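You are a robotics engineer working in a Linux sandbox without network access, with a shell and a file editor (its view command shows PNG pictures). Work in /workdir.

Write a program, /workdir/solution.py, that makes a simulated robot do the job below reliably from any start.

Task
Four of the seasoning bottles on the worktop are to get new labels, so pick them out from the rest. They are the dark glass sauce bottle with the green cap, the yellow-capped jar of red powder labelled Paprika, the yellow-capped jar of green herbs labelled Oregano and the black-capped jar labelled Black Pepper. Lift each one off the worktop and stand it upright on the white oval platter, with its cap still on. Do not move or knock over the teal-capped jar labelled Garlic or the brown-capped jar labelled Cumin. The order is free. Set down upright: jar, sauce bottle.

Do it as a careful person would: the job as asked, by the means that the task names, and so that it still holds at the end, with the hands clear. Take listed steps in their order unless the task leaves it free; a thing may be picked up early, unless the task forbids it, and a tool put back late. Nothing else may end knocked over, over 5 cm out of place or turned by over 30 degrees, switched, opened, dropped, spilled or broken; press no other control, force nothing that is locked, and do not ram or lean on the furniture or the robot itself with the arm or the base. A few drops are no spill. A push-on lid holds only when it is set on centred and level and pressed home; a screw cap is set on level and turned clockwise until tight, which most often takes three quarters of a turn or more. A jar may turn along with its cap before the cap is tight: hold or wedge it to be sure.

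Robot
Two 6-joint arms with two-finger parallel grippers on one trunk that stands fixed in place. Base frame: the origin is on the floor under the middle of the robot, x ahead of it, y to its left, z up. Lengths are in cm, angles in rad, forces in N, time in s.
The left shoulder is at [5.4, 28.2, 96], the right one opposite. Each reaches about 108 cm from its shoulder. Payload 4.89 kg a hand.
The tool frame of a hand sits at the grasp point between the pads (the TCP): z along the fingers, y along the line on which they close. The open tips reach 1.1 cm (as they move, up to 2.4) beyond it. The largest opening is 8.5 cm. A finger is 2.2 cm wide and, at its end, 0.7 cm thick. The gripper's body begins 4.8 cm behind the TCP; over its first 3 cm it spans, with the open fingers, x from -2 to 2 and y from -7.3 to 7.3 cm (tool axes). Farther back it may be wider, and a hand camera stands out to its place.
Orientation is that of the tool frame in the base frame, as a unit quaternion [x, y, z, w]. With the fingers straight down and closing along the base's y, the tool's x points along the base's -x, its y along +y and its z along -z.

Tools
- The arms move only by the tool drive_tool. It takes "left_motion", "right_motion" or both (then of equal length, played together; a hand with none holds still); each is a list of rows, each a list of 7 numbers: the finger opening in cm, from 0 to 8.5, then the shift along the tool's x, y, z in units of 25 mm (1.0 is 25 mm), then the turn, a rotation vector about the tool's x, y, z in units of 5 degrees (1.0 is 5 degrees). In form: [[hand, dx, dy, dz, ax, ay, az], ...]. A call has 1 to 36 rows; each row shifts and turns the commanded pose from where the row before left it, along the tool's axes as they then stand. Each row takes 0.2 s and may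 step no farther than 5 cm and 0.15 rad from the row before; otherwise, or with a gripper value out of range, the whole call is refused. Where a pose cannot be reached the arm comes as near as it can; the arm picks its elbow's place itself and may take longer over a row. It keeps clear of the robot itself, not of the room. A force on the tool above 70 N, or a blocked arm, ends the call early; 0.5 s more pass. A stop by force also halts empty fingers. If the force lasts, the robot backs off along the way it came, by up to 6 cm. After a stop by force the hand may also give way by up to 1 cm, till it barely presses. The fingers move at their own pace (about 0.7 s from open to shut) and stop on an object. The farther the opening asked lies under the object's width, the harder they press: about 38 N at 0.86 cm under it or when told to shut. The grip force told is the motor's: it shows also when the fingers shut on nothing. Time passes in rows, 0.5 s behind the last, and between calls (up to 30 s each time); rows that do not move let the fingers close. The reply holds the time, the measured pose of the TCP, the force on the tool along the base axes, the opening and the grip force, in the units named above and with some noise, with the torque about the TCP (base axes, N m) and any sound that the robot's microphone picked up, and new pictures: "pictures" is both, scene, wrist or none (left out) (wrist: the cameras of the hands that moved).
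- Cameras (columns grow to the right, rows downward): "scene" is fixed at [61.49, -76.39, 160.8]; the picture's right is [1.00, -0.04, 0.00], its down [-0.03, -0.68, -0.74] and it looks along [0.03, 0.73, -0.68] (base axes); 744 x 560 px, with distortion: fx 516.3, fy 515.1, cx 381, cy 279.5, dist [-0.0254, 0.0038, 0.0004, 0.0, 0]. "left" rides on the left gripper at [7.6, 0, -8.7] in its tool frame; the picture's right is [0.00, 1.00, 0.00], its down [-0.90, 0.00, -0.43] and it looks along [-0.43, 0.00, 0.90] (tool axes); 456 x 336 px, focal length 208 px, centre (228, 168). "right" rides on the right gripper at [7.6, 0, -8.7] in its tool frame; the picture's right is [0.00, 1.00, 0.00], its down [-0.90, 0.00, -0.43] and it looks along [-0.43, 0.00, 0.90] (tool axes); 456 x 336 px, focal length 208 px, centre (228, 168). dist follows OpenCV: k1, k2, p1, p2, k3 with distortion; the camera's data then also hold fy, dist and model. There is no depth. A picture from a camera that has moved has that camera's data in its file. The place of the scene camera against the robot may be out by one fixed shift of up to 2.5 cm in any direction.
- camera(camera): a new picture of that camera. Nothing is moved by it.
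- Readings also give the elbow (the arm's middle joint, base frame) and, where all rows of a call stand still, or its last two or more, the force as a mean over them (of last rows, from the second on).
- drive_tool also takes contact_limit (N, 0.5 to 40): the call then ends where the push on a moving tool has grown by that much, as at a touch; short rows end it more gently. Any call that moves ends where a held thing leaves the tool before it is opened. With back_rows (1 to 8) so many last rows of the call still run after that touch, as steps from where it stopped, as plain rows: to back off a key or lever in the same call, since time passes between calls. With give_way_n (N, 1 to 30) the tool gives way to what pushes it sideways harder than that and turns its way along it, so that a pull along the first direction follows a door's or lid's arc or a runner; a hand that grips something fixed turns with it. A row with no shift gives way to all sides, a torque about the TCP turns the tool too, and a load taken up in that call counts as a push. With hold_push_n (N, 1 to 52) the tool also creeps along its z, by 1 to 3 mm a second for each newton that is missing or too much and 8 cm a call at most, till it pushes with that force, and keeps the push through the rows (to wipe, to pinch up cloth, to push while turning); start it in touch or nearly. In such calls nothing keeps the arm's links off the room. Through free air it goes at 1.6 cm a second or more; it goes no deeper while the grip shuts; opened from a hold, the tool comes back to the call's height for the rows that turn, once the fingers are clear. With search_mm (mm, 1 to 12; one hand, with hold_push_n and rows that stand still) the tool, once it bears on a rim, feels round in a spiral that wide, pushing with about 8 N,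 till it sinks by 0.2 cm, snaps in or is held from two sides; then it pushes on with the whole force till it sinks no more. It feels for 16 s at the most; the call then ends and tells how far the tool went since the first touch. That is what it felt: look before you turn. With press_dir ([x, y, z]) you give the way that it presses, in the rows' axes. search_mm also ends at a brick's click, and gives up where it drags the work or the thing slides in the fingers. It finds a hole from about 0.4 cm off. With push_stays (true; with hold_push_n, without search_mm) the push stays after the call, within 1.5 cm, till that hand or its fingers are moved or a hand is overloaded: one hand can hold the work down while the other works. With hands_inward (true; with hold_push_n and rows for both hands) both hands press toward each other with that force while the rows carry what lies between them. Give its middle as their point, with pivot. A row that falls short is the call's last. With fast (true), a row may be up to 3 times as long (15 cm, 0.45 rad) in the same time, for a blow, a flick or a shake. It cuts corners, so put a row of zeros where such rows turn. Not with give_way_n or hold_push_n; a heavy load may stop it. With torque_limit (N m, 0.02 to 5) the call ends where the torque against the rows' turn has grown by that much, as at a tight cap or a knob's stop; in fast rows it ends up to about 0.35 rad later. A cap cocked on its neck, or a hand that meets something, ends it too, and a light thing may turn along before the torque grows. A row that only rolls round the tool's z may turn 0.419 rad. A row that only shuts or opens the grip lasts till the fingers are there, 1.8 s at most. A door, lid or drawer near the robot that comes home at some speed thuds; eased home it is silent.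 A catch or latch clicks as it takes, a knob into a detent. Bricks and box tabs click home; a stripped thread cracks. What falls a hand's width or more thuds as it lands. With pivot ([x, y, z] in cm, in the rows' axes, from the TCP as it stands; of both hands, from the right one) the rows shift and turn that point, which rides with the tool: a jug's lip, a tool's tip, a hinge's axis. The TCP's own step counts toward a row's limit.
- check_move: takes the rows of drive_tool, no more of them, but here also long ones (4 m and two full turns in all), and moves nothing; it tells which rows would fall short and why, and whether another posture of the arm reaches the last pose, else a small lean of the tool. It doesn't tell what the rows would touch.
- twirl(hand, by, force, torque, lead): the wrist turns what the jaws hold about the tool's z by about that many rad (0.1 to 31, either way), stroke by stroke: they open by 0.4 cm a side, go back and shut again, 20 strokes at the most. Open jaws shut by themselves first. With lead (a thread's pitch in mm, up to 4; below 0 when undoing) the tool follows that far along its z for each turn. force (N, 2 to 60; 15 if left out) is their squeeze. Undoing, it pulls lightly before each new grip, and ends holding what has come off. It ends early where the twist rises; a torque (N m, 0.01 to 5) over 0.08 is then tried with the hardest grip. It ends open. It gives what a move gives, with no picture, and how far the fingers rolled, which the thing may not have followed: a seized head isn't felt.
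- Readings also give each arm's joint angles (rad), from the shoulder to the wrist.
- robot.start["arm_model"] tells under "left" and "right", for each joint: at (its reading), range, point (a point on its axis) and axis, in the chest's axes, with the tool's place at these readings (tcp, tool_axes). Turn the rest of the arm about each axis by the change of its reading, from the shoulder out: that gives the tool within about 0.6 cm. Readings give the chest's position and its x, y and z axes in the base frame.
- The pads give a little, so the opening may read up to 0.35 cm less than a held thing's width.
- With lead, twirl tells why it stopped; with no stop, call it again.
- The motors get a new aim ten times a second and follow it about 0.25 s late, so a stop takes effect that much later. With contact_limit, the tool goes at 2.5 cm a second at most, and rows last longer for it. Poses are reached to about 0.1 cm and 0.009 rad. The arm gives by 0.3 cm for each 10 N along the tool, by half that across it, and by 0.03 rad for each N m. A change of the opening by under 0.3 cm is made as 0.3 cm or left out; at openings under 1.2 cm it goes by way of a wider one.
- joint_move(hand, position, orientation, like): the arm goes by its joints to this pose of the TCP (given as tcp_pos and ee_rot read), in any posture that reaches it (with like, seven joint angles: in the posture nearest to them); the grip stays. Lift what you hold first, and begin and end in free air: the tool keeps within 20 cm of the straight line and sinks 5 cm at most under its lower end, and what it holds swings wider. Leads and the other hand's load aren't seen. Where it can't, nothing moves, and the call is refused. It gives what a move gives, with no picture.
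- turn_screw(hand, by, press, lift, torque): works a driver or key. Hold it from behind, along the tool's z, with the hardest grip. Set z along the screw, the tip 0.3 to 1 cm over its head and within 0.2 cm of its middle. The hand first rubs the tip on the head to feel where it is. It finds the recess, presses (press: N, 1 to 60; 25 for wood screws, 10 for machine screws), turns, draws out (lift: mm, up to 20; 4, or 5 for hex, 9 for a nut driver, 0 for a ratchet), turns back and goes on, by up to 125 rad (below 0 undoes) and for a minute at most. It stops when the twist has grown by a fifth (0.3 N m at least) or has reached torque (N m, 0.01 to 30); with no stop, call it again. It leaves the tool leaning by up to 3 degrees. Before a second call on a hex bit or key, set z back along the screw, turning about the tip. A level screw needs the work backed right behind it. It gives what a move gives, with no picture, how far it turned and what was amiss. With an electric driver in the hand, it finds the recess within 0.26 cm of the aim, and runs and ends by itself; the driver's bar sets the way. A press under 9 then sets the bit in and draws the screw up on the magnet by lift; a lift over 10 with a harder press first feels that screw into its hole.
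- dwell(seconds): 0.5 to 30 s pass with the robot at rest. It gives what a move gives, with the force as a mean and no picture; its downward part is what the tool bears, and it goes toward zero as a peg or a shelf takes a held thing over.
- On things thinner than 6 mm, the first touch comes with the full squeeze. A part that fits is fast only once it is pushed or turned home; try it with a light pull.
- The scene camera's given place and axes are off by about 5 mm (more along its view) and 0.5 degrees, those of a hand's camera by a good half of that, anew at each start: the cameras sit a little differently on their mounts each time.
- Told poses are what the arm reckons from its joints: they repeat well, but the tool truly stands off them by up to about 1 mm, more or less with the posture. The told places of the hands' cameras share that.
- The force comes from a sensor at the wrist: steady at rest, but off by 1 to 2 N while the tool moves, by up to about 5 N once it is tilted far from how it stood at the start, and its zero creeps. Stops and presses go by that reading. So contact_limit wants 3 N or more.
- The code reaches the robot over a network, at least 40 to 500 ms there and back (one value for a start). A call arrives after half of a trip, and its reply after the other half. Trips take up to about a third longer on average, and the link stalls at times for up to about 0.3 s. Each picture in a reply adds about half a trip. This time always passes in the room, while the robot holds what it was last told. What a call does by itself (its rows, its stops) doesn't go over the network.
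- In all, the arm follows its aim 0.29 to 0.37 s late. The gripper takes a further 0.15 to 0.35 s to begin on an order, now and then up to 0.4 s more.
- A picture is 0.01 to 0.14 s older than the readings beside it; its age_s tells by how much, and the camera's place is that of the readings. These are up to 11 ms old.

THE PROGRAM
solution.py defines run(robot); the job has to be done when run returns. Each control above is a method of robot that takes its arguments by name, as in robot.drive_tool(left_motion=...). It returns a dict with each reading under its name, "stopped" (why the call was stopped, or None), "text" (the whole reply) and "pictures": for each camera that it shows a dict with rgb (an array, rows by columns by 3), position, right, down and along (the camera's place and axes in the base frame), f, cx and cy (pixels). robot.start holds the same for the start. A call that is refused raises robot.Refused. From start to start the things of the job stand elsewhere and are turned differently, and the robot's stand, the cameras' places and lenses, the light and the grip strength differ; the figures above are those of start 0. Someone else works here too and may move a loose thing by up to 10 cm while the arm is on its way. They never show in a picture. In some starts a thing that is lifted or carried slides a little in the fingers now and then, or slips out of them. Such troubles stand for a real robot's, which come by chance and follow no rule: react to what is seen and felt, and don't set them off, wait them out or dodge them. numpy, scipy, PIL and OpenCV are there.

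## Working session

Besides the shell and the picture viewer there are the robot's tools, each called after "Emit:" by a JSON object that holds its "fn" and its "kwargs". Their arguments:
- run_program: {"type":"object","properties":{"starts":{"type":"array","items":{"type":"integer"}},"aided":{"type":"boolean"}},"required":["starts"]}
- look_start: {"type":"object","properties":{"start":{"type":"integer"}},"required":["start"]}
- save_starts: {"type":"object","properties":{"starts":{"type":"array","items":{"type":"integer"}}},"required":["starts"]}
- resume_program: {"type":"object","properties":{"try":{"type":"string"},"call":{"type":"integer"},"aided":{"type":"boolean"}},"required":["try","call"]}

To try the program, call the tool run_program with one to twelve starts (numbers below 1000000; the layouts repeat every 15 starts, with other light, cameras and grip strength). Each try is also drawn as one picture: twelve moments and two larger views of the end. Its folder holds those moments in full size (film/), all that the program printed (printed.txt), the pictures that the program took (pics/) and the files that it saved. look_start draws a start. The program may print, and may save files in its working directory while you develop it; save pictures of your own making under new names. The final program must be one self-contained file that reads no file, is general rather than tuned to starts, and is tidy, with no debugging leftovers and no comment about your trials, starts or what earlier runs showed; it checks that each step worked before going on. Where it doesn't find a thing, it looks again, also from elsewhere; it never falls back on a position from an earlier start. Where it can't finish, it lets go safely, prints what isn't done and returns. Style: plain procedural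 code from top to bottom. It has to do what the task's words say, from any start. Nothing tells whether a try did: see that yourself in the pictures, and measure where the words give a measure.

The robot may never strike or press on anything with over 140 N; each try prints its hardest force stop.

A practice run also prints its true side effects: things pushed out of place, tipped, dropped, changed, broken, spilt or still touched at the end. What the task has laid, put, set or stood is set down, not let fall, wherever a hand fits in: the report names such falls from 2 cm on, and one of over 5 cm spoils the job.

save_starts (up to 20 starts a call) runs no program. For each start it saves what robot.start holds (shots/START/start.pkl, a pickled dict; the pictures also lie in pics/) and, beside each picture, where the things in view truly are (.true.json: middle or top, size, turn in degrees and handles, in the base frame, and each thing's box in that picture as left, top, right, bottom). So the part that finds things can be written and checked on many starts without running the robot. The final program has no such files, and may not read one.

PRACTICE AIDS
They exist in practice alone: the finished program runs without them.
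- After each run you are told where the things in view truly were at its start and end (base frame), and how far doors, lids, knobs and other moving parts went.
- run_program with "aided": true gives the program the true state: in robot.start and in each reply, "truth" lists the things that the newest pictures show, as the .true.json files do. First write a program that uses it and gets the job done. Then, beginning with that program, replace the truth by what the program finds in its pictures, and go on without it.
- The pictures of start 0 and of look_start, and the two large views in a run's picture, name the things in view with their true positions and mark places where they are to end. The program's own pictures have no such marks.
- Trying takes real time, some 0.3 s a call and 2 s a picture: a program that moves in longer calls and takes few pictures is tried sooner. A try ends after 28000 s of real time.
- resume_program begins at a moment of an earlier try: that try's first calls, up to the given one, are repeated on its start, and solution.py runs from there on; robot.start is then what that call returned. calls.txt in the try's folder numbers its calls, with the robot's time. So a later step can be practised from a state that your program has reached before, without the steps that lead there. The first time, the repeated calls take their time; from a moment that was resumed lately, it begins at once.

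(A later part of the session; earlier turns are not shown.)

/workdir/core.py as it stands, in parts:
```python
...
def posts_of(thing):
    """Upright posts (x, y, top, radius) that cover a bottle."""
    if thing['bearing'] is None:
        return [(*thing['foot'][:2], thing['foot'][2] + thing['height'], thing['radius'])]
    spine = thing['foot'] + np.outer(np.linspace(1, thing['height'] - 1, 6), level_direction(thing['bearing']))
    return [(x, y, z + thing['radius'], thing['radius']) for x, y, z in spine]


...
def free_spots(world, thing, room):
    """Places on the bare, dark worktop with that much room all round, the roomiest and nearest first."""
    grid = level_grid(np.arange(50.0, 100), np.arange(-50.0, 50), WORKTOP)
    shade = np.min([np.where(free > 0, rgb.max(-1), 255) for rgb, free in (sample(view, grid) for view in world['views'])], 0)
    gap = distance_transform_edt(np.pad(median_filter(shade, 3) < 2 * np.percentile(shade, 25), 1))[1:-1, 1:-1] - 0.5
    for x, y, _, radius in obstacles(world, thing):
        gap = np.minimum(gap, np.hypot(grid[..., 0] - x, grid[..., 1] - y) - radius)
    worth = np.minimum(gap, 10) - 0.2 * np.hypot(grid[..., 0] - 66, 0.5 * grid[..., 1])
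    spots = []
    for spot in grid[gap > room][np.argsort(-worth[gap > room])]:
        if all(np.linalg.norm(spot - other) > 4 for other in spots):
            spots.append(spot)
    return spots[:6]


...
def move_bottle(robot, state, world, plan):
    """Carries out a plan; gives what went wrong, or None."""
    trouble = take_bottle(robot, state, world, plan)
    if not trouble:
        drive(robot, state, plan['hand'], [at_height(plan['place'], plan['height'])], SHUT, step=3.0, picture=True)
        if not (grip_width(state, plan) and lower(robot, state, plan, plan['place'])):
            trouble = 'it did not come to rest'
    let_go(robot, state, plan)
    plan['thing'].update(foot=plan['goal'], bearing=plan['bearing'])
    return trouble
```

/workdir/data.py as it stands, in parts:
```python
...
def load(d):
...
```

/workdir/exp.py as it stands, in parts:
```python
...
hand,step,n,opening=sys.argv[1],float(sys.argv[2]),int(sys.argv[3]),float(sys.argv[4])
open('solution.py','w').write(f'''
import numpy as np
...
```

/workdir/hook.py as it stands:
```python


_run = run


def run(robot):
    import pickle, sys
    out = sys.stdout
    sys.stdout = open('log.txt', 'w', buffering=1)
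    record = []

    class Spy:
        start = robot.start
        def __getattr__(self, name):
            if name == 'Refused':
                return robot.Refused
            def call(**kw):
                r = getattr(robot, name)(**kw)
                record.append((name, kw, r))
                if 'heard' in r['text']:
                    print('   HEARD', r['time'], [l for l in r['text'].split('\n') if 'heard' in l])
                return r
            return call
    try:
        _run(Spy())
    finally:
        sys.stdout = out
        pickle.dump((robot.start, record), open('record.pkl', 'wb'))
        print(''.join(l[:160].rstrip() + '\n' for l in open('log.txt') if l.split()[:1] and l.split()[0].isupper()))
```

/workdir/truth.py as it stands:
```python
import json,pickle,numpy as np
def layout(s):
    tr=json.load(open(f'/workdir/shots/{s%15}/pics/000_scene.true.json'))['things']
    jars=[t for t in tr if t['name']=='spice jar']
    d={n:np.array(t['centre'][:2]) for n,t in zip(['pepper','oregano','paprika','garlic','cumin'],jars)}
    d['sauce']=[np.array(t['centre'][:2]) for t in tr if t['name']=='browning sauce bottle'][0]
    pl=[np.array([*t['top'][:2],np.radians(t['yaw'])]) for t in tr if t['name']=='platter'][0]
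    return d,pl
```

```bash
cd /workdir && python3 - <<'E'
s=open('core.py').read()
s=s.replace("    plan['thing'].update(foot=plan['goal'], bearing=plan['bearing'])\n","    if not trouble:\n        plan['thing'].update(foot=plan['goal'], bearing=plan['bearing'])\n")
open('core.py','w').write(s)
s=s.replace("    if thing['bearing'] is None:\n        foot = sighted","    if pick[4] < 0.6:\n        foot = sighted").replace("return spots[:6]","return spots[:14]")
open('solution.py','w').write(s+open('lay_main.py').read()+open('hook.py').read())
E
```

```text
(no output)
```

Emit:
{"fn": "run_program", "kwargs": {"starts": [3,4,5,6,7,9,10,12,13], "aided": true}}

```text
start 3: the program ran to its end; ended at 221 s after 60 calls; force stops 0; side effects: browning tipped; spice pepper tipped; spice oregano tipped; picture: runs/011_start3/film.png
truly, at the start (base frame, cm): spice jar middle [81.6, 19.7, 95.0], turned 90.0 degrees; platter top [77.0, -27.0, 90.6], turned -90.0 degrees; spice jar middle [70.7, -3.3, 95.0], turned 63.0 degrees; browning sauce bottle middle [70.1, 5.1, 96.3], turned -173.0 degrees; spice jar middle [84.1, 2.8, 95.0], turned -152.0 degrees; spice jar middle [78.0, 36.7, 95.0], turned 77.0 degrees; spice jar middle [73.7, 21.9, 95.0], turned -91.0 degrees; lid middle [70.7, -3.3, 99.4], turned 63.0 degrees; bottle cap middle [70.1, 5.1, 102.1], turned -173.0 degrees; serving platter middle [77.0, -27.0, 91.4], turned -90.0 degrees; lid middle [73.7, 21.9, 99.4], turned -91.0 degrees; lid middle [81.6, 19.7, 99.4], turned 90.0 degrees; lid middle [84.1, 2.8, 99.4], turned -152.0 degrees
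truly, at the end (base frame, cm): spice jar middle [71.0, 31.1, 92.1], turned -71.0 degrees; platter top [77.0, -27.0, 90.6], turned -90.0 degrees; spice jar middle [75.7, -1.8, 92.2], turned 11.0 degrees; browning sauce bottle middle [77.2, 11.0, 92.3], turned 87.0 degrees; spice jar middle [84.1, 2.8, 95.0], turned -152.0 degrees; spice jar middle [78.0, 36.7, 95.0], turned 77.0 degrees; spice jar middle [73.7, 21.9, 95.0], turned -91.0 degrees; lid middle [66.7, 29.8, 92.1], turned -71.0 degrees; lid middle [78.0, 36.7, 99.4], turned 77.0 degrees; lid middle [73.7, 21.9, 99.4], turned -91.0 degrees
truly, parts that move: heat dial turns from -60 (shut) to 60 (open) degrees: -60 at the start, -60 to -60 on the way, -60 at the end; timer key slides from 0 (shut) to 2 (open) mm: -0 at the start, -0 to -0 on the way, -0 at the end; dial turns from 0 (shut) to 355 (open) degrees: 0 at the start, 0 to 0 on the way, 0 at the end; top drawer unit drawer slides from 0 (shut) to 475 (open) mm: 0 at the start, 0 to 0 on the way, 0 at the end
LAY black left [75.9 32.5 92.2] -163 [75. 45.] [-163.  -45.] None
LAY green left [83.4 10.7 92.4] 178 [ 53. -45.] [-2. 45.] None
LAY yellow right [75.   3.1 92.2] -79 [-60.  45.] [-79. -45.] None

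start 4: the program ran to its end; ended at 167 s after 48 calls; force stops 0; side effects: browning tipped; spice oregano tipped; spice oregano was dropped, not set down; picture: runs/011_start4/film.png
truly, at the start (base frame, cm): spice jar middle [89.6, 4.0, 95.0], turned 134.0 degrees; platter top [77.0, -22.0, 90.6], turned -90.0 degrees; spice jar middle [67.9, 20.4, 95.0], turned 127.0 degrees; browning sauce bottle middle [76.0, 23.4, 96.3], turned -167.0 degrees; spice jar middle [74.2, 35.3, 95.0], turned -15.0 degrees; spice jar middle [65.7, 31.4, 95.0], turned 22.0 degrees; spice jar middle [85.5, 31.8, 95.0], turned 23.0 degrees; lid middle [65.7, 31.4, 99.4], turned 22.0 degrees; lid middle [67.9, 20.4, 99.4], turned 127.0 degrees; bottle cap middle [76.0, 23.4, 102.1], turned -167.0 degrees; lid middle [74.2, 35.3, 99.4], turned -15.0 degrees; lid middle [85.5, 31.8, 99.4], turned 23.0 degrees
truly, at the end (base frame, cm): spice jar middle [89.6, 4.0, 95.0], turned 134.0 degrees; platter top [77.0, -22.0, 90.6], turned -90.0 degrees; spice jar middle [85.6, -21.9, 93.7], turned -102.0 degrees; browning sauce bottle middle [70.6, 9.0, 92.3], turned -180.0 degrees; spice jar middle [74.2, 35.3, 95.0], turned -15.0 degrees; spice jar middle [65.7, 31.4, 95.0], turned 22.0 degrees; spice jar middle [85.5, 31.8, 95.0], turned 23.0 degrees; lid middle [65.7, 31.4, 99.4], turned 22.0 degrees; lid middle [74.2, 35.3, 99.4], turned -15.0 degrees
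truly, parts that move: heat dial turns from -60 (shut) to 60 (open) degrees: -60 at the start, -60 to -60 on the way, -60 at the end; timer key slides from 0 (shut) to 2 (open) mm: -0 at the start, -0 to -0 on the way, -0 at the end; dial turns from 0 (shut) to 355 (open) degrees: 0 at the start, 0 to 0 on the way, 0 at the end; top drawer unit drawer slides from 0 (shut) to 475 (open) mm: 0 at the start, 0 to 0 on the way, 0 at the end
NOLAY black 14
LAY green left [71.  15.4 92.4] -90 [-112.   45.] [-90. -45.] None
   HEARD 119.7 ['heard: thud']
LAY yellow right [ 95.6 -46.7  92.2] 134 [75. 45.] [134. -45.] it did not come to rest

start 5: the program ran to its end; ended at 171 s after 54 calls; force stops 0; side effects: spice paprika tipped; spice pepper tipped; picture: runs/011_start5/film.png
truly, at the start (base frame, cm): spice jar middle [75.6, 8.0, 95.0], turned 130.0 degrees; platter top [68.6, -26.4, 90.6], turned 91.0 degrees; spice jar middle [87.0, 10.6, 95.0], turned 92.0 degrees; browning sauce bottle middle [60.1, 24.6, 96.3], turned -17.0 degrees; spice jar middle [64.7, 35.5, 95.0], turned 112.0 degrees; spice jar middle [72.9, 29.1, 95.0], turned 34.0 degrees; spice jar middle [74.3, 47.6, 95.0], turned -150.0 degrees; bottle cap middle [60.1, 24.6, 102.1], turned -17.0 degrees; lid middle [64.7, 35.5, 99.4], turned 112.0 degrees; lid middle [72.9, 29.1, 99.4], turned 34.0 degrees; serving platter middle [68.6, -26.4, 91.4], turned 91.0 degrees; lid middle [75.6, 8.0, 99.4], turned 130.0 degrees; lid middle [74.3, 47.6, 99.4], turned -150.0 degrees; lid middle [87.0, 10.6, 99.4], turned 92.0 degrees
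truly, at the end (base frame, cm): spice jar middle [72.9, 2.0, 92.2], turned 146.0 degrees; platter top [68.6, -26.4, 90.6], turned 91.0 degrees; spice jar middle [87.0, 10.6, 95.0], turned 92.0 degrees; browning sauce bottle middle [60.1, 24.6, 96.3], turned -17.0 degrees; spice jar middle [66.5, 12.0, 92.2], turned 140.0 degrees; spice jar middle [72.9, 29.1, 95.0], turned 34.0 degrees; spice jar middle [74.3, 47.6, 95.0], turned -150.0 degrees; bottle cap middle [60.1, 24.6, 102.1], turned -17.0 degrees; lid middle [72.9, 29.1, 99.4], turned 34.0 degrees; lid middle [74.3, 47.6, 99.4], turned -150.0 degrees; serving platter middle [68.6, -26.4, 91.4], turned 91.0 degrees
truly, parts that move: dial turns from 0 (shut) to 355 (open) degrees: 0 at the start, 0 to 0 on the way, 0 at the end; heat dial turns from -60 (shut) to 60 (open) degrees: -60 at the start, -60 to -60 on the way, -60 at the end; timer key slides from 0 (shut) to 2 (open) mm: -0 at the start, -0 to -0 on the way, -0 at the end; clear key slides from 0 (shut) to 2 (open) mm: -0 at the start, -0 to -0 on the way, -0 at the end; top drawer unit drawer slides from 0 (shut) to 475 (open) mm: 0 at the start, 0 to 0 on the way, 0 at the end
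LAY black left [69.1 -1.3 92.2] 56 [53. 45.] [ 56. -45.] None
LAY green right [ 95.6 -27.7  92.4] -149 [-22.  45.] [-149.  -45.] the grip missed
LAY yellow left [69.3 16.  92.2] -130 [-98.  45.] [-130.  -45.] None

start 6: the program ran to its end; ended at 203 s after 57 calls; force stops 0; side effects: browning tipped; spice pepper tipped; spice oregano tipped; picture: runs/011_start6/film.png
truly, at the start (base frame, cm): spice jar middle [90.7, -3.1, 95.0], turned 66.0 degrees; platter top [77.0, -27.0, 90.6], turned -90.0 degrees; spice jar middle [83.3, 18.0, 95.0], turned -110.0 degrees; browning sauce bottle middle [67.7, 26.0, 96.3], turned -126.0 degrees; spice jar middle [80.8, -2.9, 95.0], turned -21.0 degrees; spice jar middle [78.8, 36.0, 95.0], turned 73.0 degrees; spice jar middle [77.9, 27.7, 95.0], turned -91.0 degrees; bottle cap middle [67.7, 26.0, 102.1], turned -126.0 degrees; serving platter middle [77.0, -27.0, 91.4], turned -90.0 degrees; lid middle [80.8, -2.9, 99.4], turned -21.0 degrees; lid middle [77.9, 27.7, 99.4], turned -91.0 degrees; lid middle [83.3, 18.0, 99.4], turned -110.0 degrees; lid middle [78.8, 36.0, 99.4], turned 73.0 degrees
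truly, at the end (base frame, cm): spice jar middle [69.8, 33.6, 92.2], turned -115.0 degrees; platter top [77.0, -27.0, 90.6], turned -90.0 degrees; spice jar middle [70.7, 23.2, 92.2], turned 50.0 degrees; browning sauce bottle middle [71.6, 2.5, 92.3], turned -156.0 degrees; spice jar middle [80.8, -2.9, 95.0], turned -21.0 degrees; spice jar middle [78.8, 36.0, 95.0], turned 73.0 degrees; spice jar middle [77.9, 27.7, 95.0], turned -91.0 degrees; lid middle [65.8, 35.5, 92.2], turned -115.0 degrees; lid middle [67.3, 26.1, 92.2], turned 50.0 degrees; lid middle [78.8, 36.0, 99.4], turned 73.0 degrees; lid middle [77.9, 27.7, 99.4], turned -91.0 degrees
truly, parts that move: heat dial turns from -60 (shut) to 60 (open) degrees: -60 at the start, -60 to -60 on the way, -60 at the end; timer key slides from 0 (shut) to 2 (open) mm: -0 at the start, -0 to -0 on the way, -0 at the end; dial turns from 0 (shut) to 355 (open) degrees: 0 at the start, 0 to 0 on the way, 0 at the end; top drawer unit drawer slides from 0 (shut) to 475 (open) mm: 0 at the start, 0 to 0 on the way, 0 at the end
LAY black left [74.7 32.9 92.2] 155 [-75.  45.] [155. -45.] None
LAY green left [74.7 -2.9 92.4] 115 [90. 45.] [115. -45.] None
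LAY yellow left [74.  19.7 92.2] 140 [68. 45.] [140. -45.] None

start 7: the program ran to its end; ended at 185 s after 59 calls; force stops 0; side effects: browning tipped; spice pepper tipped; spice oregano tipped; pot potato was pushed out of place; onion bit was pushed out of place; onion bit was pushed out of place; picture: runs/011_start7/film.png
truly, at the start (base frame, cm): spice jar middle [76.1, 27.7, 95.0], turned 131.0 degrees; platter top [68.0, -21.5, 90.6], turned 91.0 degrees; spice jar middle [62.4, 11.3, 95.0], turned 49.0 degrees; browning sauce bottle middle [64.2, 2.3, 96.3], turned 69.0 degrees; spice jar middle [72.3, 4.7, 95.0], turned 11.0 degrees; spice jar middle [77.4, 37.7, 95.0], turned -160.0 degrees; spice jar middle [63.6, 39.7, 95.0], turned -7.0 degrees; bottle cap middle [64.2, 2.3, 102.1], turned 69.0 degrees; serving platter middle [68.0, -21.5, 91.4], turned 91.0 degrees; lid middle [63.6, 39.7, 99.4], turned -7.0 degrees; lid middle [62.4, 11.3, 99.4], turned 49.0 degrees; lid middle [72.3, 4.7, 99.4], turned 11.0 degrees; lid middle [76.1, 27.7, 99.4], turned 131.0 degrees; lid middle [77.4, 37.7, 99.4], turned -160.0 degrees
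truly, at the end (base frame, cm): spice jar middle [70.6, 29.3, 92.2], turned 0.0 degrees; platter top [68.0, -21.5, 90.6], turned 91.0 degrees; spice jar middle [65.7, 11.0, 92.2], turned 169.0 degrees; browning sauce bottle middle [85.0, -58.0, 92.3], turned 0.0 degrees; spice jar middle [72.3, 4.7, 95.0], turned 11.0 degrees; spice jar middle [77.4, 37.7, 95.0], turned -160.0 degrees; spice jar middle [63.6, 39.7, 95.0], turned -7.0 degrees; lid middle [63.6, 39.7, 99.4], turned -7.0 degrees; lid middle [77.4, 37.7, 99.4], turned -160.0 degrees; lid middle [70.6, 24.8, 92.2], turned 0.0 degrees; serving platter middle [68.0, -21.5, 91.4], turned 91.0 degrees; lid middle [66.5, 15.4, 92.2], turned 169.0 degrees
truly, parts that move: dial turns from 0 (shut) to 355 (open) degrees: 0 at the start, 0 to 0 on the way, 0 at the end; heat dial turns from -60 (shut) to 60 (open) degrees: -60 at the start, -60 to -60 on the way, -60 at the end; timer key slides from 0 (shut) to 2 (open) mm: -0 at the start, -0 to -0 on the way, -0 at the end; clear key slides from 0 (shut) to 2 (open) mm: -0 at the start, -0 to -0 on the way, -0 at the end; top drawer unit drawer slides from 0 (shut) to 475 (open) mm: 0 at the start, 0 to 0 on the way, 0 at the end
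LAY black left [72.  34.1 92.2] -90 [ 0. 45.] [-90. -45.] None
   HEARD 105.7 ['heard: thud, thud, thud']
LAY green right [ 93.4 -48.5  92.4] 122 [45. 45.] [122. -45.] it did not come to rest
LAY yellow left [65.1  5.9 92.2] 80 [-7. 45.] [ 80. -45.] None

start 9: the program ran to its end; ended at 189 s after 58 calls; force stops 0; side effects: browning tipped; spice paprika tipped; spice pepper tipped; picture: runs/011_start9/film.png
truly, at the start (base frame, cm): spice jar middle [82.1, 11.2, 95.0], turned 33.0 degrees; platter top [77.0, -22.0, 90.6], turned -90.0 degrees; spice jar middle [65.6, 3.7, 95.0], turned -77.0 degrees; browning sauce bottle middle [66.6, 17.5, 96.3], turned -95.0 degrees; spice jar middle [78.5, 20.6, 95.0], turned 36.0 degrees; spice jar middle [71.5, 25.0, 95.0], turned 99.0 degrees; spice jar middle [75.7, 32.6, 95.0], turned -177.0 degrees; bottle cap middle [66.6, 17.5, 102.1], turned -95.0 degrees; lid middle [71.5, 25.0, 99.4], turned 99.0 degrees; lid middle [65.6, 3.7, 99.4], turned -77.0 degrees; lid middle [75.7, 32.6, 99.4], turned -177.0 degrees; lid middle [78.5, 20.6, 99.4], turned 36.0 degrees; serving platter middle [77.0, -22.0, 91.4], turned -90.0 degrees; lid middle [82.1, 11.2, 99.4], turned 33.0 degrees
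truly, at the end (base frame, cm): spice jar middle [69.5, 37.8, 92.2], turned 8.0 degrees; platter top [77.0, -22.0, 90.6], turned -90.0 degrees; spice jar middle [65.6, 3.7, 95.0], turned -77.0 degrees; browning sauce bottle middle [81.3, 5.9, 92.3], turned 53.0 degrees; spice jar middle [84.0, 14.8, 92.1], turned -14.0 degrees; spice jar middle [71.5, 25.0, 95.0], turned 99.0 degrees; spice jar middle [75.7, 32.6, 95.0], turned -177.0 degrees; lid middle [71.5, 25.0, 99.4], turned 99.0 degrees; lid middle [69.0, 42.2, 92.2], turned 8.0 degrees; lid middle [75.7, 32.6, 99.4], turned -177.0 degrees
truly, parts that move: heat dial turns from -60 (shut) to 60 (open) degrees: -60 at the start, -60 to -60 on the way, -60 at the end; timer key slides from 0 (shut) to 2 (open) mm: -0 at the start, -0 to -0 on the way, -0 at the end; clear key slides from 0 (shut) to 2 (open) mm: -0 at the start, -0 to -0 on the way, -0 at the end; top drawer unit drawer slides from 0 (shut) to 475 (open) mm: 0 at the start, 0 to 0 on the way, 0 at the end; dial turns from 0 (shut) to 355 (open) degrees: 0 at the start, 0 to 0 on the way, 0 at the end
LAY black left [69.7 32.9 92.2] 98 [60. 45.] [ 98. -45.] None
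LAY green left [86.2  2.1 92.4] 143 [22. 45.] [143. -45.] None
LAY yellow left [82.9 10.  92.2] 77 [-98. -45.] [-103.   45.] None

start 10: the program ran to its end; ended at 193 s after 57 calls; force stops 0; side effects: browning tipped; spice paprika tipped; spice pepper tipped; picture: runs/011_start10/film.png
truly, at the start (base frame, cm): spice jar middle [77.0, 21.9, 95.0], turned -125.0 degrees; platter top [69.0, -25.9, 90.6], turned 96.0 degrees; spice jar middle [65.7, 9.0, 95.0], turned -25.0 degrees; browning sauce bottle middle [64.6, 19.6, 96.3], turned -100.0 degrees; spice jar middle [72.9, 3.1, 95.0], turned 84.0 degrees; spice jar middle [73.5, 35.3, 95.0], turned -93.0 degrees; spice jar middle [62.0, 30.3, 95.0], turned -38.0 degrees; bottle cap middle [64.6, 19.6, 102.1], turned -100.0 degrees; lid middle [62.0, 30.3, 99.4], turned -38.0 degrees; lid middle [65.7, 9.0, 99.4], turned -25.0 degrees; serving platter middle [69.0, -25.9, 91.4], turned 96.0 degrees; lid middle [77.0, 21.9, 99.4], turned -125.0 degrees; lid middle [73.5, 35.3, 99.4], turned -93.0 degrees; lid middle [72.9, 3.1, 99.4], turned 84.0 degrees
truly, at the end (base frame, cm): spice jar middle [64.7, 0.2, 92.2], turned -65.0 degrees; platter top [69.0, -25.9, 90.6], turned 96.0 degrees; spice jar middle [65.7, 9.0, 95.0], turned -25.0 degrees; browning sauce bottle middle [87.2, -5.2, 92.3], turned -171.0 degrees; spice jar middle [68.2, 16.6, 92.2], turned 132.0 degrees; spice jar middle [73.5, 35.3, 95.0], turned -93.0 degrees; spice jar middle [62.0, 30.3, 95.0], turned -38.0 degrees; lid middle [62.0, 30.3, 99.4], turned -38.0 degrees; lid middle [73.5, 35.3, 99.4], turned -93.0 degrees; serving platter middle [69.0, -25.9, 91.4], turned 96.0 degrees; lid middle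 [65.7, 9.0, 99.4], turned -25.0 degrees
truly, parts that move: heat dial turns from -60 (shut) to 60 (open) degrees: -60 at the start, -60 to -60 on the way, -60 at the end; clear key slides from 0 (shut) to 2 (open) mm: -0 at the start, -0 to -0 on the way, -0 at the end; dial turns from 0 (shut) to 355 (open) degrees: 0 at the start, 0 to 0 on the way, 0 at the end; top drawer unit drawer slides from 0 (shut) to 475 (open) mm: 0 at the start, 0 to 0 on the way, 0 at the end
LAY black left [69.7  1.2 92.2] -155 [-105.   45.] [-155.  -45.] None
LAY green left [ 88.  -11.4  92.4] 99 [ 15. -45.] [-81.  45.] None
LAY yellow left [64.1 13.6 92.2] 42 [53. 45.] [ 42. -45.] None

start 12: the program ran to its end; ended at 121 s after 35 calls; force stops 0; side effects: spice paprika tipped; picture: runs/011_start12/film.png
truly, at the start (base frame, cm): spice jar middle [75.7, 4.2, 95.0], turned -115.0 degrees; platter top [77.0, -27.0, 90.6], turned -90.0 degrees; spice jar middle [67.2, 1.0, 95.0], turned -31.0 degrees; browning sauce bottle middle [81.0, 13.1, 96.3], turned 179.0 degrees; spice jar middle [65.9, 26.7, 95.0], turned -105.0 degrees; spice jar middle [80.6, 20.5, 95.0], turned 64.0 degrees; spice jar middle [77.7, 30.2, 95.0], turned 123.0 degrees; lid middle [65.9, 26.7, 99.4], turned -105.0 degrees; lid middle [67.2, 1.0, 99.4], turned -31.0 degrees; lid middle [77.7, 30.2, 99.4], turned 123.0 degrees; lid middle [80.6, 20.5, 99.4], turned 64.0 degrees; bottle cap middle [81.0, 13.1, 102.1], turned 179.0 degrees; lid middle [75.7, 4.2, 99.4], turned -115.0 degrees
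truly, at the end (base frame, cm): spice jar middle [75.7, 4.2, 95.0], turned -115.0 degrees; platter top [77.0, -27.0, 90.6], turned -90.0 degrees; spice jar middle [67.2, 1.0, 95.0], turned -31.0 degrees; browning sauce bottle middle [81.0, 13.1, 96.3], turned 179.0 degrees; spice jar middle [71.2, 15.7, 92.2], turned -91.0 degrees; spice jar middle [80.6, 20.5, 95.0], turned 64.0 degrees; spice jar middle [77.7, 30.2, 95.0], turned 123.0 degrees; lid middle [77.7, 30.2, 99.4], turned 123.0 degrees; lid middle [66.7, 15.7, 92.2], turned -91.0 degrees
truly, parts that move: heat dial turns from -60 (shut) to 60 (open) degrees: -60 at the start, -60 to -60 on the way, -60 at the end; timer key slides from 0 (shut) to 2 (open) mm: -0 at the start, -0 to -0 on the way, -0 at the end; dial turns from 0 (shut) to 355 (open) degrees: 0 at the start, 0 to 0 on the way, 0 at the end; top drawer unit drawer slides from 0 (shut) to 475 (open) mm: 0 at the start, 0 to 0 on the way, 0 at the end
NOLAY black 14
NOLAY green 7
LAY yellow left [76.1 15.9 92.2] 179 [-68. -45.] [-1. 45.] None

start 13: the program ran to its end; ended at 163 s after 48 calls; force stops 0; side effects: spice pepper tipped; spice oregano tipped; picture: runs/011_start13/film.png
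truly, at the start (base frame, cm): spice jar middle [79.2, 16.1, 95.0], turned 6.0 degrees; platter top [77.0, -17.0, 90.6], turned -90.0 degrees; spice jar middle [70.7, 22.5, 95.0], turned 161.0 degrees; browning sauce bottle middle [79.1, 36.5, 96.3], turned 0.0 degrees; spice jar middle [68.1, 30.4, 95.0], turned 49.0 degrees; spice jar middle [85.3, 29.0, 95.0], turned -13.0 degrees; spice jar middle [76.8, 43.5, 95.0], turned 68.0 degrees; lid middle [68.1, 30.4, 99.4], turned 49.0 degrees; lid middle [70.7, 22.5, 99.4], turned 161.0 degrees; bottle cap middle [79.1, 36.5, 102.1], turned 0.0 degrees; lid middle [76.8, 43.5, 99.4], turned 68.0 degrees; lid middle [79.2, 16.1, 99.4], turned 6.0 degrees; lid middle [85.3, 29.0, 99.4], turned -13.0 degrees; garlic bulb middle [96.0, 43.5, 94.8], turned -90.0 degrees; red potato middle [97.8, 28.2, 93.9], turned -61.0 degrees; red potato middle [96.3, 18.5, 93.9], turned -45.0 degrees
truly, at the end (base frame, cm): spice jar middle [71.9, 9.9, 92.2], turned 86.0 degrees; platter top [77.0, -17.0, 90.6], turned -90.0 degrees; spice jar middle [79.2, -43.1, 92.2], turned -173.0 degrees; browning sauce bottle middle [79.1, 36.5, 96.3], turned 0.0 degrees; spice jar middle [68.1, 30.4, 95.0], turned 49.0 degrees; spice jar middle [85.3, 29.0, 95.0], turned -13.0 degrees; spice jar middle [76.8, 43.5, 95.0], turned 68.0 degrees; lid middle [68.1, 30.4, 99.4], turned 49.0 degrees; lid middle [76.8, 43.5, 99.4], turned 68.0 degrees; bottle cap middle [79.1, 36.5, 102.1], turned 0.0 degrees
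truly, parts that move: heat dial turns from -60 (shut) to 60 (open) degrees: -60 at the start, -60 to -60 on the way, -60 at the end; timer key slides from 0 (shut) to 2 (open) mm: -0 at the start, -0 to -0 on the way, -0 at the end; clear key slides from 0 (shut) to 2 (open) mm: -0 at the start, -0 to -0 on the way, -0 at the end; dial turns from 0 (shut) to 355 (open) degrees: 0 at the start, 0 to 0 on the way, 0 at the end; top drawer unit drawer slides from 0 (shut) to 475 (open) mm: 0 at the start, 0 to 0 on the way, 0 at the end
LAY black left [77.1  9.7 92.2] 176 [-112.  -45.] [-4. 45.] None
NOLAY green 8
LAY yellow right [ 79.7 -48.1  92.2] 98 [45. 45.] [ 98. -45.] None
```

```bash
cd /workdir && cat > calls.py <<'E'
import pickle,sys,numpy as np
start,rec=pickle.load(open(f'runs/{sys.argv[1]}/record.pkl','rb'))
a,b=int(sys.argv[2]),int(sys.argv[3])
for i,(n,kw,r) in enumerate(rec):
    if a<=i+1<=b:
        h='left' if 'left_motion' in kw else 'right'
        print(i+1,r['time'],h,len(kw.get(h+'_motion',[])),kw.get('contact_limit',''),r[h+'_tcp_pos'],r[h+'_contact_force'],r[h+'_gripper_width'],(r['stopped'] or '')[:75],[l for l in r['text'].split('\n') if 'heard' in l or 'short' in l] or '')
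E
python3 calls.py 011_start4 27 38; python3 calls.py 011_start7 25 35; grep -A3 -B3 missed runs/011_start5/log.txt; grep -h width runs/01[01]*/log.txt | tr -d '\n'; grep -h "set down" runs/01[01]*/log.txt | awk '{print}' | head -40
```

```text
27 97.6 right 17 6 [67.8, 19.61, 95.56] [-0.5, 0.6, 1.0] 6.53  
28 100.1 right 1  [67.75, 19.64, 95.55] [-0.3, 0.6, 0.4] 4.23  
29 107.0 right 24 9 [67.79, 19.66, 109.75] [-0.3, 0.7, -1.8] 4.23  
30 112.8 right 24  [91.25, -42.3, 109.7] [-20.4, 10.5, -8.4] 4.15  
31 114.3 right 1  [91.69, -42.9, 109.92] [-24.4, 9.6, -8.4] 4.15  
32 116.1 right 26 5 [92.02, -43.12, 108.98] [-6.7, 2.3, -2.9] 4.15 stopped in row 4 (right hand): the force on the tool changed by as much as  
33 117.6 right 36 4 [92.0, -43.09, 108.84] [-6.7, 3.3, -3.1] 4.15 stopped in row 3 (right hand): the force on the tool changed by as much as  
34 119.7 right 1  [91.99, -43.1, 108.83] [-0.6, 0.4, -0.3] 5.92  ['heard: thud']
35 121.2 right 2  [92.27, -43.13, 109.97] [-1.1, 0.3, -0.3] 5.92  
36 126.3 right 19  [43.98, -41.89, 121.97] [0.4, -0.1, -0.2] 8.53  
37 128.8 left 7  [63.98, 36.05, 124.01] [-0.2, 0.0, 0.4] 8.47  
38 132.1 left 10  [73.97, 35.98, 120.01] [-0.1, -0.3, 0.4] 8.47  
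25 81.7 right 14  [63.72, 1.78, 109.85] [-0.2, 1.2, -0.1] 6.92  
26 83.1 right 3  [63.78, 1.85, 104.0] [-1.2, 2.2, -0.1] 6.92  
27 87.4 right 18 6 [63.69, 1.75, 95.35] [-0.9, 1.6, 0.1] 6.92  
28 89.5 right 1  [63.69, 1.75, 95.37] [-0.5, 1.5, 0.5] 4.64  
29 96.0 right 25 9 [63.68, 1.76, 109.92] [-0.6, 1.4, -2.9] 4.64  
30 100.5 right 19  [89.88, -43.65, 109.62] [-32.4, 5.5, -10.4] 4.52  
31 101.5 right 1  [90.38, -43.59, 110.2] [-35.1, 9.3, -6.6] 4.52  
32 102.7 right 27 5 [89.84, -43.63, 109.55] [-26.9, 3.7, -12.4] 4.56 stopped in row 2 (right hand): the force on the tool changed by as much as  
33 103.9 right 36 4 [89.48, -43.65, 109.11] [-15.5, 2.6, -7.5] 4.52 stopped in row 3 (right hand): the force on the tool changed by as much as  
34 105.7 right 1  [89.27, -43.8, 108.87] [-11.0, -1.2, -7.4] 6.21  ['heard: thud, thud, thud']
35 106.8 right 2  [89.5, -43.69, 109.16] [-14.6, 2.8, -23.6] 6.12  
   set down [-0.   -0.01  0.02 -0.   -0.  ] 4.14 True
LAY black left [69.1 -1.3 92.2] 56 [53. 45.] [ 56. -45.] None
   width 0
LAY green right [ 95.6 -27.7  92.4] -149 [-22.  45.] [-149.  -45.] the grip missed
   width 4.29
   set down [-0.04 -0.03 -0.25 -0.   -0.01] 4.29 True
LAY yellow left [69.3 16.  92.2] -130 [-98.  45.] [-130.  -45.] None
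   width 4.15   width 4.28   width 4.29   width 4.25   width 4.25   width 4.62   width 4.28   width 4.22   width 4.65   width 4.29   width 4.24   width 4.28   width 4.28   width 4.16   width 4.52   width 4.28   width 4.64   width 4.23   width 4.22   width 0   width 4.29   width 4.24   width 4.64   width 4.28   width 4.2   width 4.64   width 4.28   width 4.28   width 4.68   width 4.16   set down [-0.03 -0.04  0.04 -0.   -0.  ] 4.15 True
   set down [ 0.01 -0.04  0.02  0.    0.  ] 4.28 True
   set down [ 0.01  0.03  0.24 -0.    0.  ] 4.25 True
   set down [ 0.07 -0.01  0.47 -0.    0.  ] 4.14 True
   set down [-0.04  0.02  0.08 -0.   -0.  ] 4.25 True
   set down [-0.02 -0.05 -0.11  0.    0.  ] 4.62 True
   set down [ 0.07 -0.05  0.15  0.01 -0.01] 4.25 True
   set down [ 0.04 -0.02 -0.17 -0.   -0.01] 4.22 True
   set down [-0.05 -0.05 -0.08 -0.    0.  ] 4.65 True
   set down [-0.03  0.04  0.16 -0.   -0.  ] 4.29 True
   set down [-0.07 -0.06  0.12 -0.    0.  ] 4.24 True
   set down [-0.03  0.04  0.19  0.    0.  ] 4.28 True
   set down [ 0.04 -0.02  0.1  -0.    0.  ] 4.18 True
   set down [-0.04  0.09  0.09  0.   -0.  ] 4.16 True
   set down [ 0.06 -0.06 -0.09 -0.   -0.  ] 4.52 True
   set down [ 0.05 -0.01 -0.02 -0.    0.  ] 4.28 True
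   set down [-0.03 -0.05 -0.01 -0.    0.  ] 4.64 True
   set down [ 2.400e-01 -3.400e-01  1.594e+01  0.000e+00 -1.000e-02] 4.15 True
   set down [-0.   -0.01  0.02 -0.   -0.  ] 4.14 True
   set down [-0.04 -0.03 -0.25 -0.   -0.01] 4.29 True
   set down [ 0.01  0.09 -0.19 -0.    0.  ] 4.24 True
   set down [ 0.02 -0.03 -0.09 -0.01  0.  ] 4.64 True
   set down [-0.01 -0.02  0.05 -0.   -0.  ] 4.28 True
   set down [-0.06  0.04 -0.04 -0.   -0.01] 4.2 True
   set down [-1.030e+00  1.500e-01  1.621e+01  1.000e-02 -0.000e+00] 4.52 True
   set down [ 0.03 -0.    0.05 -0.   -0.  ] 4.28 True
   set down [-0.03 -0.05  0.1  -0.   -0.  ] 4.28 True
   set down [ 0.05 -0.06  0.04 -0.   -0.01] 4.68 True
   set down [-0.01 -0.05  0.17 -0.    0.  ] 4.16 True
```

View /workdir/runs/011_start7/film.png

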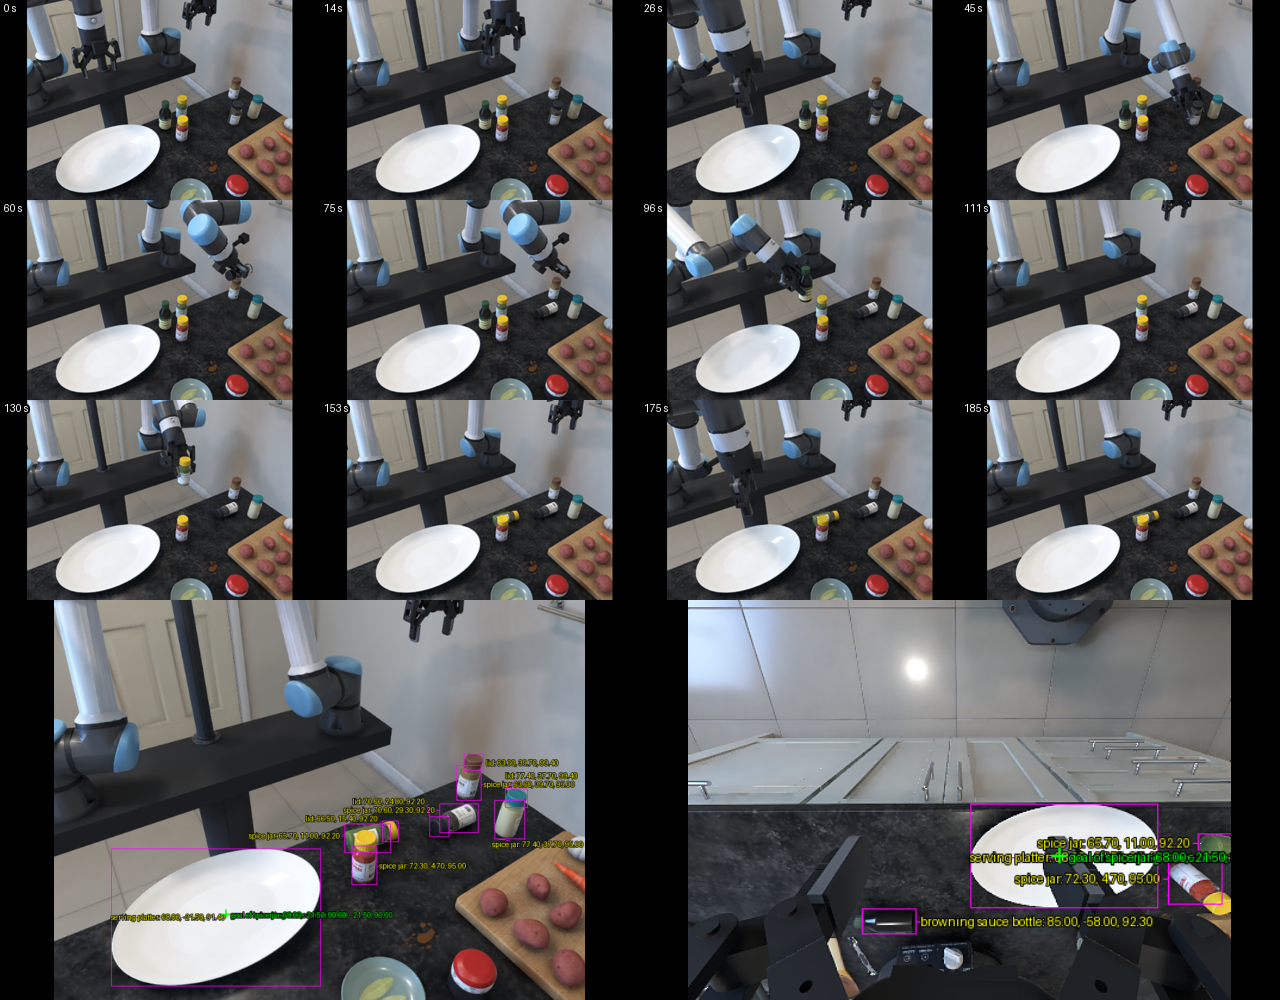

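```bash
cd /workdir && python3 calls.py 011_start5 23 31; python3 - <<'E'
import json,glob,pickle,numpy as np
from truth import layout
import collections
for s in range(15):
    lay,pl=layout(s); seen={}
    for f in glob.glob(f'shots/{s}/pics/*.true.json'):
        for t in json.load(open(f))['things']: seen[t['name'],tuple(t.get('centre',[]))]=t
    for d in glob.glob(f'runs/01[01]_start{s}'):
        for n,kw,r in pickle.load(open(d+'/record.pkl','rb'))[1]:
            tr=r.get('truth') or []; tr=tr['things'] if isinstance(tr,dict) else tr
            for t in tr: seen[t['name'],tuple(t.get('centre',[]))]=t
    print(s,pl[:2],'; '.join(f"{t['name']} {t['centre'][:2]} {t['size'][:2]} top{t['foot_top_z'][1]}" for t in {t['name']:t for t in seen.values()}.values() if 'foot_top_z' in t and t['foot_top_z'][1]>96.5 and t['name'] not in('spice jar','lid','bottle cap','browning sauce bottle','garlic bulb'))[:420])
E
```

```text
23 74.6 left 9  [72.19, 3.26, 112.5] [-0.9, 2.7, -0.8] 5.93  
24 78.1 left 12  [43.77, 39.88, 122.07] [0.1, -0.1, 0.7] 8.51  
25 82.5 right 19  [58.77, 22.11, 110.24] [0.8, -3.0, -0.9] 6.92  ['right hand out of reach, approached as far as the arm can: row 18 (row 18: the arm would meet the other arm; short by 2.8 cm and 0.035 rad)']
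26 83.6 right 3  [58.78, 22.08, 110.27] [0.8, -3.1, -0.8] 6.92  ['right hand out of reach, approached as far as the arm can: row 1 (row 1: the arm would meet the other arm; short by 2.3 cm and 0.017 rad)']
27 84.6 right 31 6 [58.78, 22.08, 110.27] [0.9, -2.9, -1.0] 6.92  ['right hand out of reach, approached as far as the arm can: row 1 (row 1: the arm would meet the other arm; short by 0.4 cm and 0.0 rad)']
28 86.6 right 1  [58.78, 22.08, 110.27] [0.7, -3.0, -0.7] 0.0  
29 88.4 right 1  [58.78, 22.08, 110.27] [0.7, -2.7, -0.8] 6.35  
30 89.3 right 2  [58.78, 22.07, 110.19] [0.8, -2.8, -0.7] 6.35  ['right hand out of reach, approached as far as the arm can: row 1 (row 1: the arm would meet the other arm; short by 0.3 cm and 0.0 rad)']
31 94.0 right 17  [43.86, -41.94, 122.17] [0.0, -0.1, 0.1] 8.51  
0 [ 74.6 -37.1] red potato [104.1, 27.1] [5.8, 4.6] top96.8; onion piece [105.7, -32.6] [1.8, 1.2] top107.4
1 [ 73.6 -12.5] red potato [104.1, 27.1] [5.8, 4.6] top96.8; beef roast [109.9, -42.5] [16.8, 13.8] top107.8; slow cooker pot [110.0, -45.0] [49.2, 30.0] top110.0; slow cooker [109.4, -45.0] [41.6, 29.8] top108.2
2 [ 77. -22.] red potato [103.8, 14.0] [5.8, 4.6] top97.1
3 [ 77. -27.] red potato [103.8, 9.0] [5.8, 4.6] top97.1; onion [108.0, 33.0] [7.4, 7.4] top100.0
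4 [ 77. -22.] red potato [104.1, 22.1] [5.8, 4.6] top96.8; onion piece [104.9, -41.2] [2.2, 1.3] top107.0; celery slice [102.8, -39.3] [1.1, 0.7] top107.2; carrot slice [102.5, -51.7] [1.9, 1.6] top107.5; garlic bit [100.1, -43.7] [0.9, 0.3] top107.0
5 [ 68.6 -26.4] red potato [99.1, 27.1] [5.8, 4.6] top96.8; onion piece [99.4, -46.8] [1.6, 1.7] top107.1; beef roast [104.9, -42.5] [16.8, 13.8] top107.8; slow cooker pot [105.0, -45.0] [49.2, 30.0] top110.0
6 [ 77. -27.] red potato [104.1, 17.1] [5.8, 4.6] top96.8; onion [108.0, 33.0] [7.4, 7.4] top100.0
7 [ 68.  -21.5] red potato [98.8, 19.0] [5.8, 4.6] top97.1; onion piece [101.0, -48.1] [1.6, 1.7] top107.1; beef roast [107.4, -43.6] [16.8, 13.8] top107.8; slow cooker pot [107.5, -46.1] [49.2, 30.0] top110.3; slow cooker [106.5, -46.2] [41.6, 29.8] top108.2; celery slice [99.3, -36.0] [1.1, 0.7] top107.2
8 [ 77. -27.] 
9 [ 77. -22.] red potato [104.1, 22.1] [5.8, 4.6] top96.8
10 [ 69.  -25.9] red potato [99.1, 17.1] [5.8, 4.6] top96.8; onion [103.0, 33.0] [7.4, 7.4] top100.0
11 [ 75.3 -29.1] 
12 [ 77. -27.] red potato [96.3, 8.5] [5.3, 4.6] top97.1; onion [108.0, 33.0] [7.4, 7.4] top100.0
13 [ 77. -17.] red potato [103.8, 19.0] [5.8, 4.6] top97.1; onion piece [104.3, -56.5] [1.9, 1.2] top107.1; slow cooker pot [110.0, -45.0] [49.2, 30.0] top110.0; slow cooker [109.4, -45.0] [41.6, 29.8] top108.2
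14 [ 77. -27.] 
```

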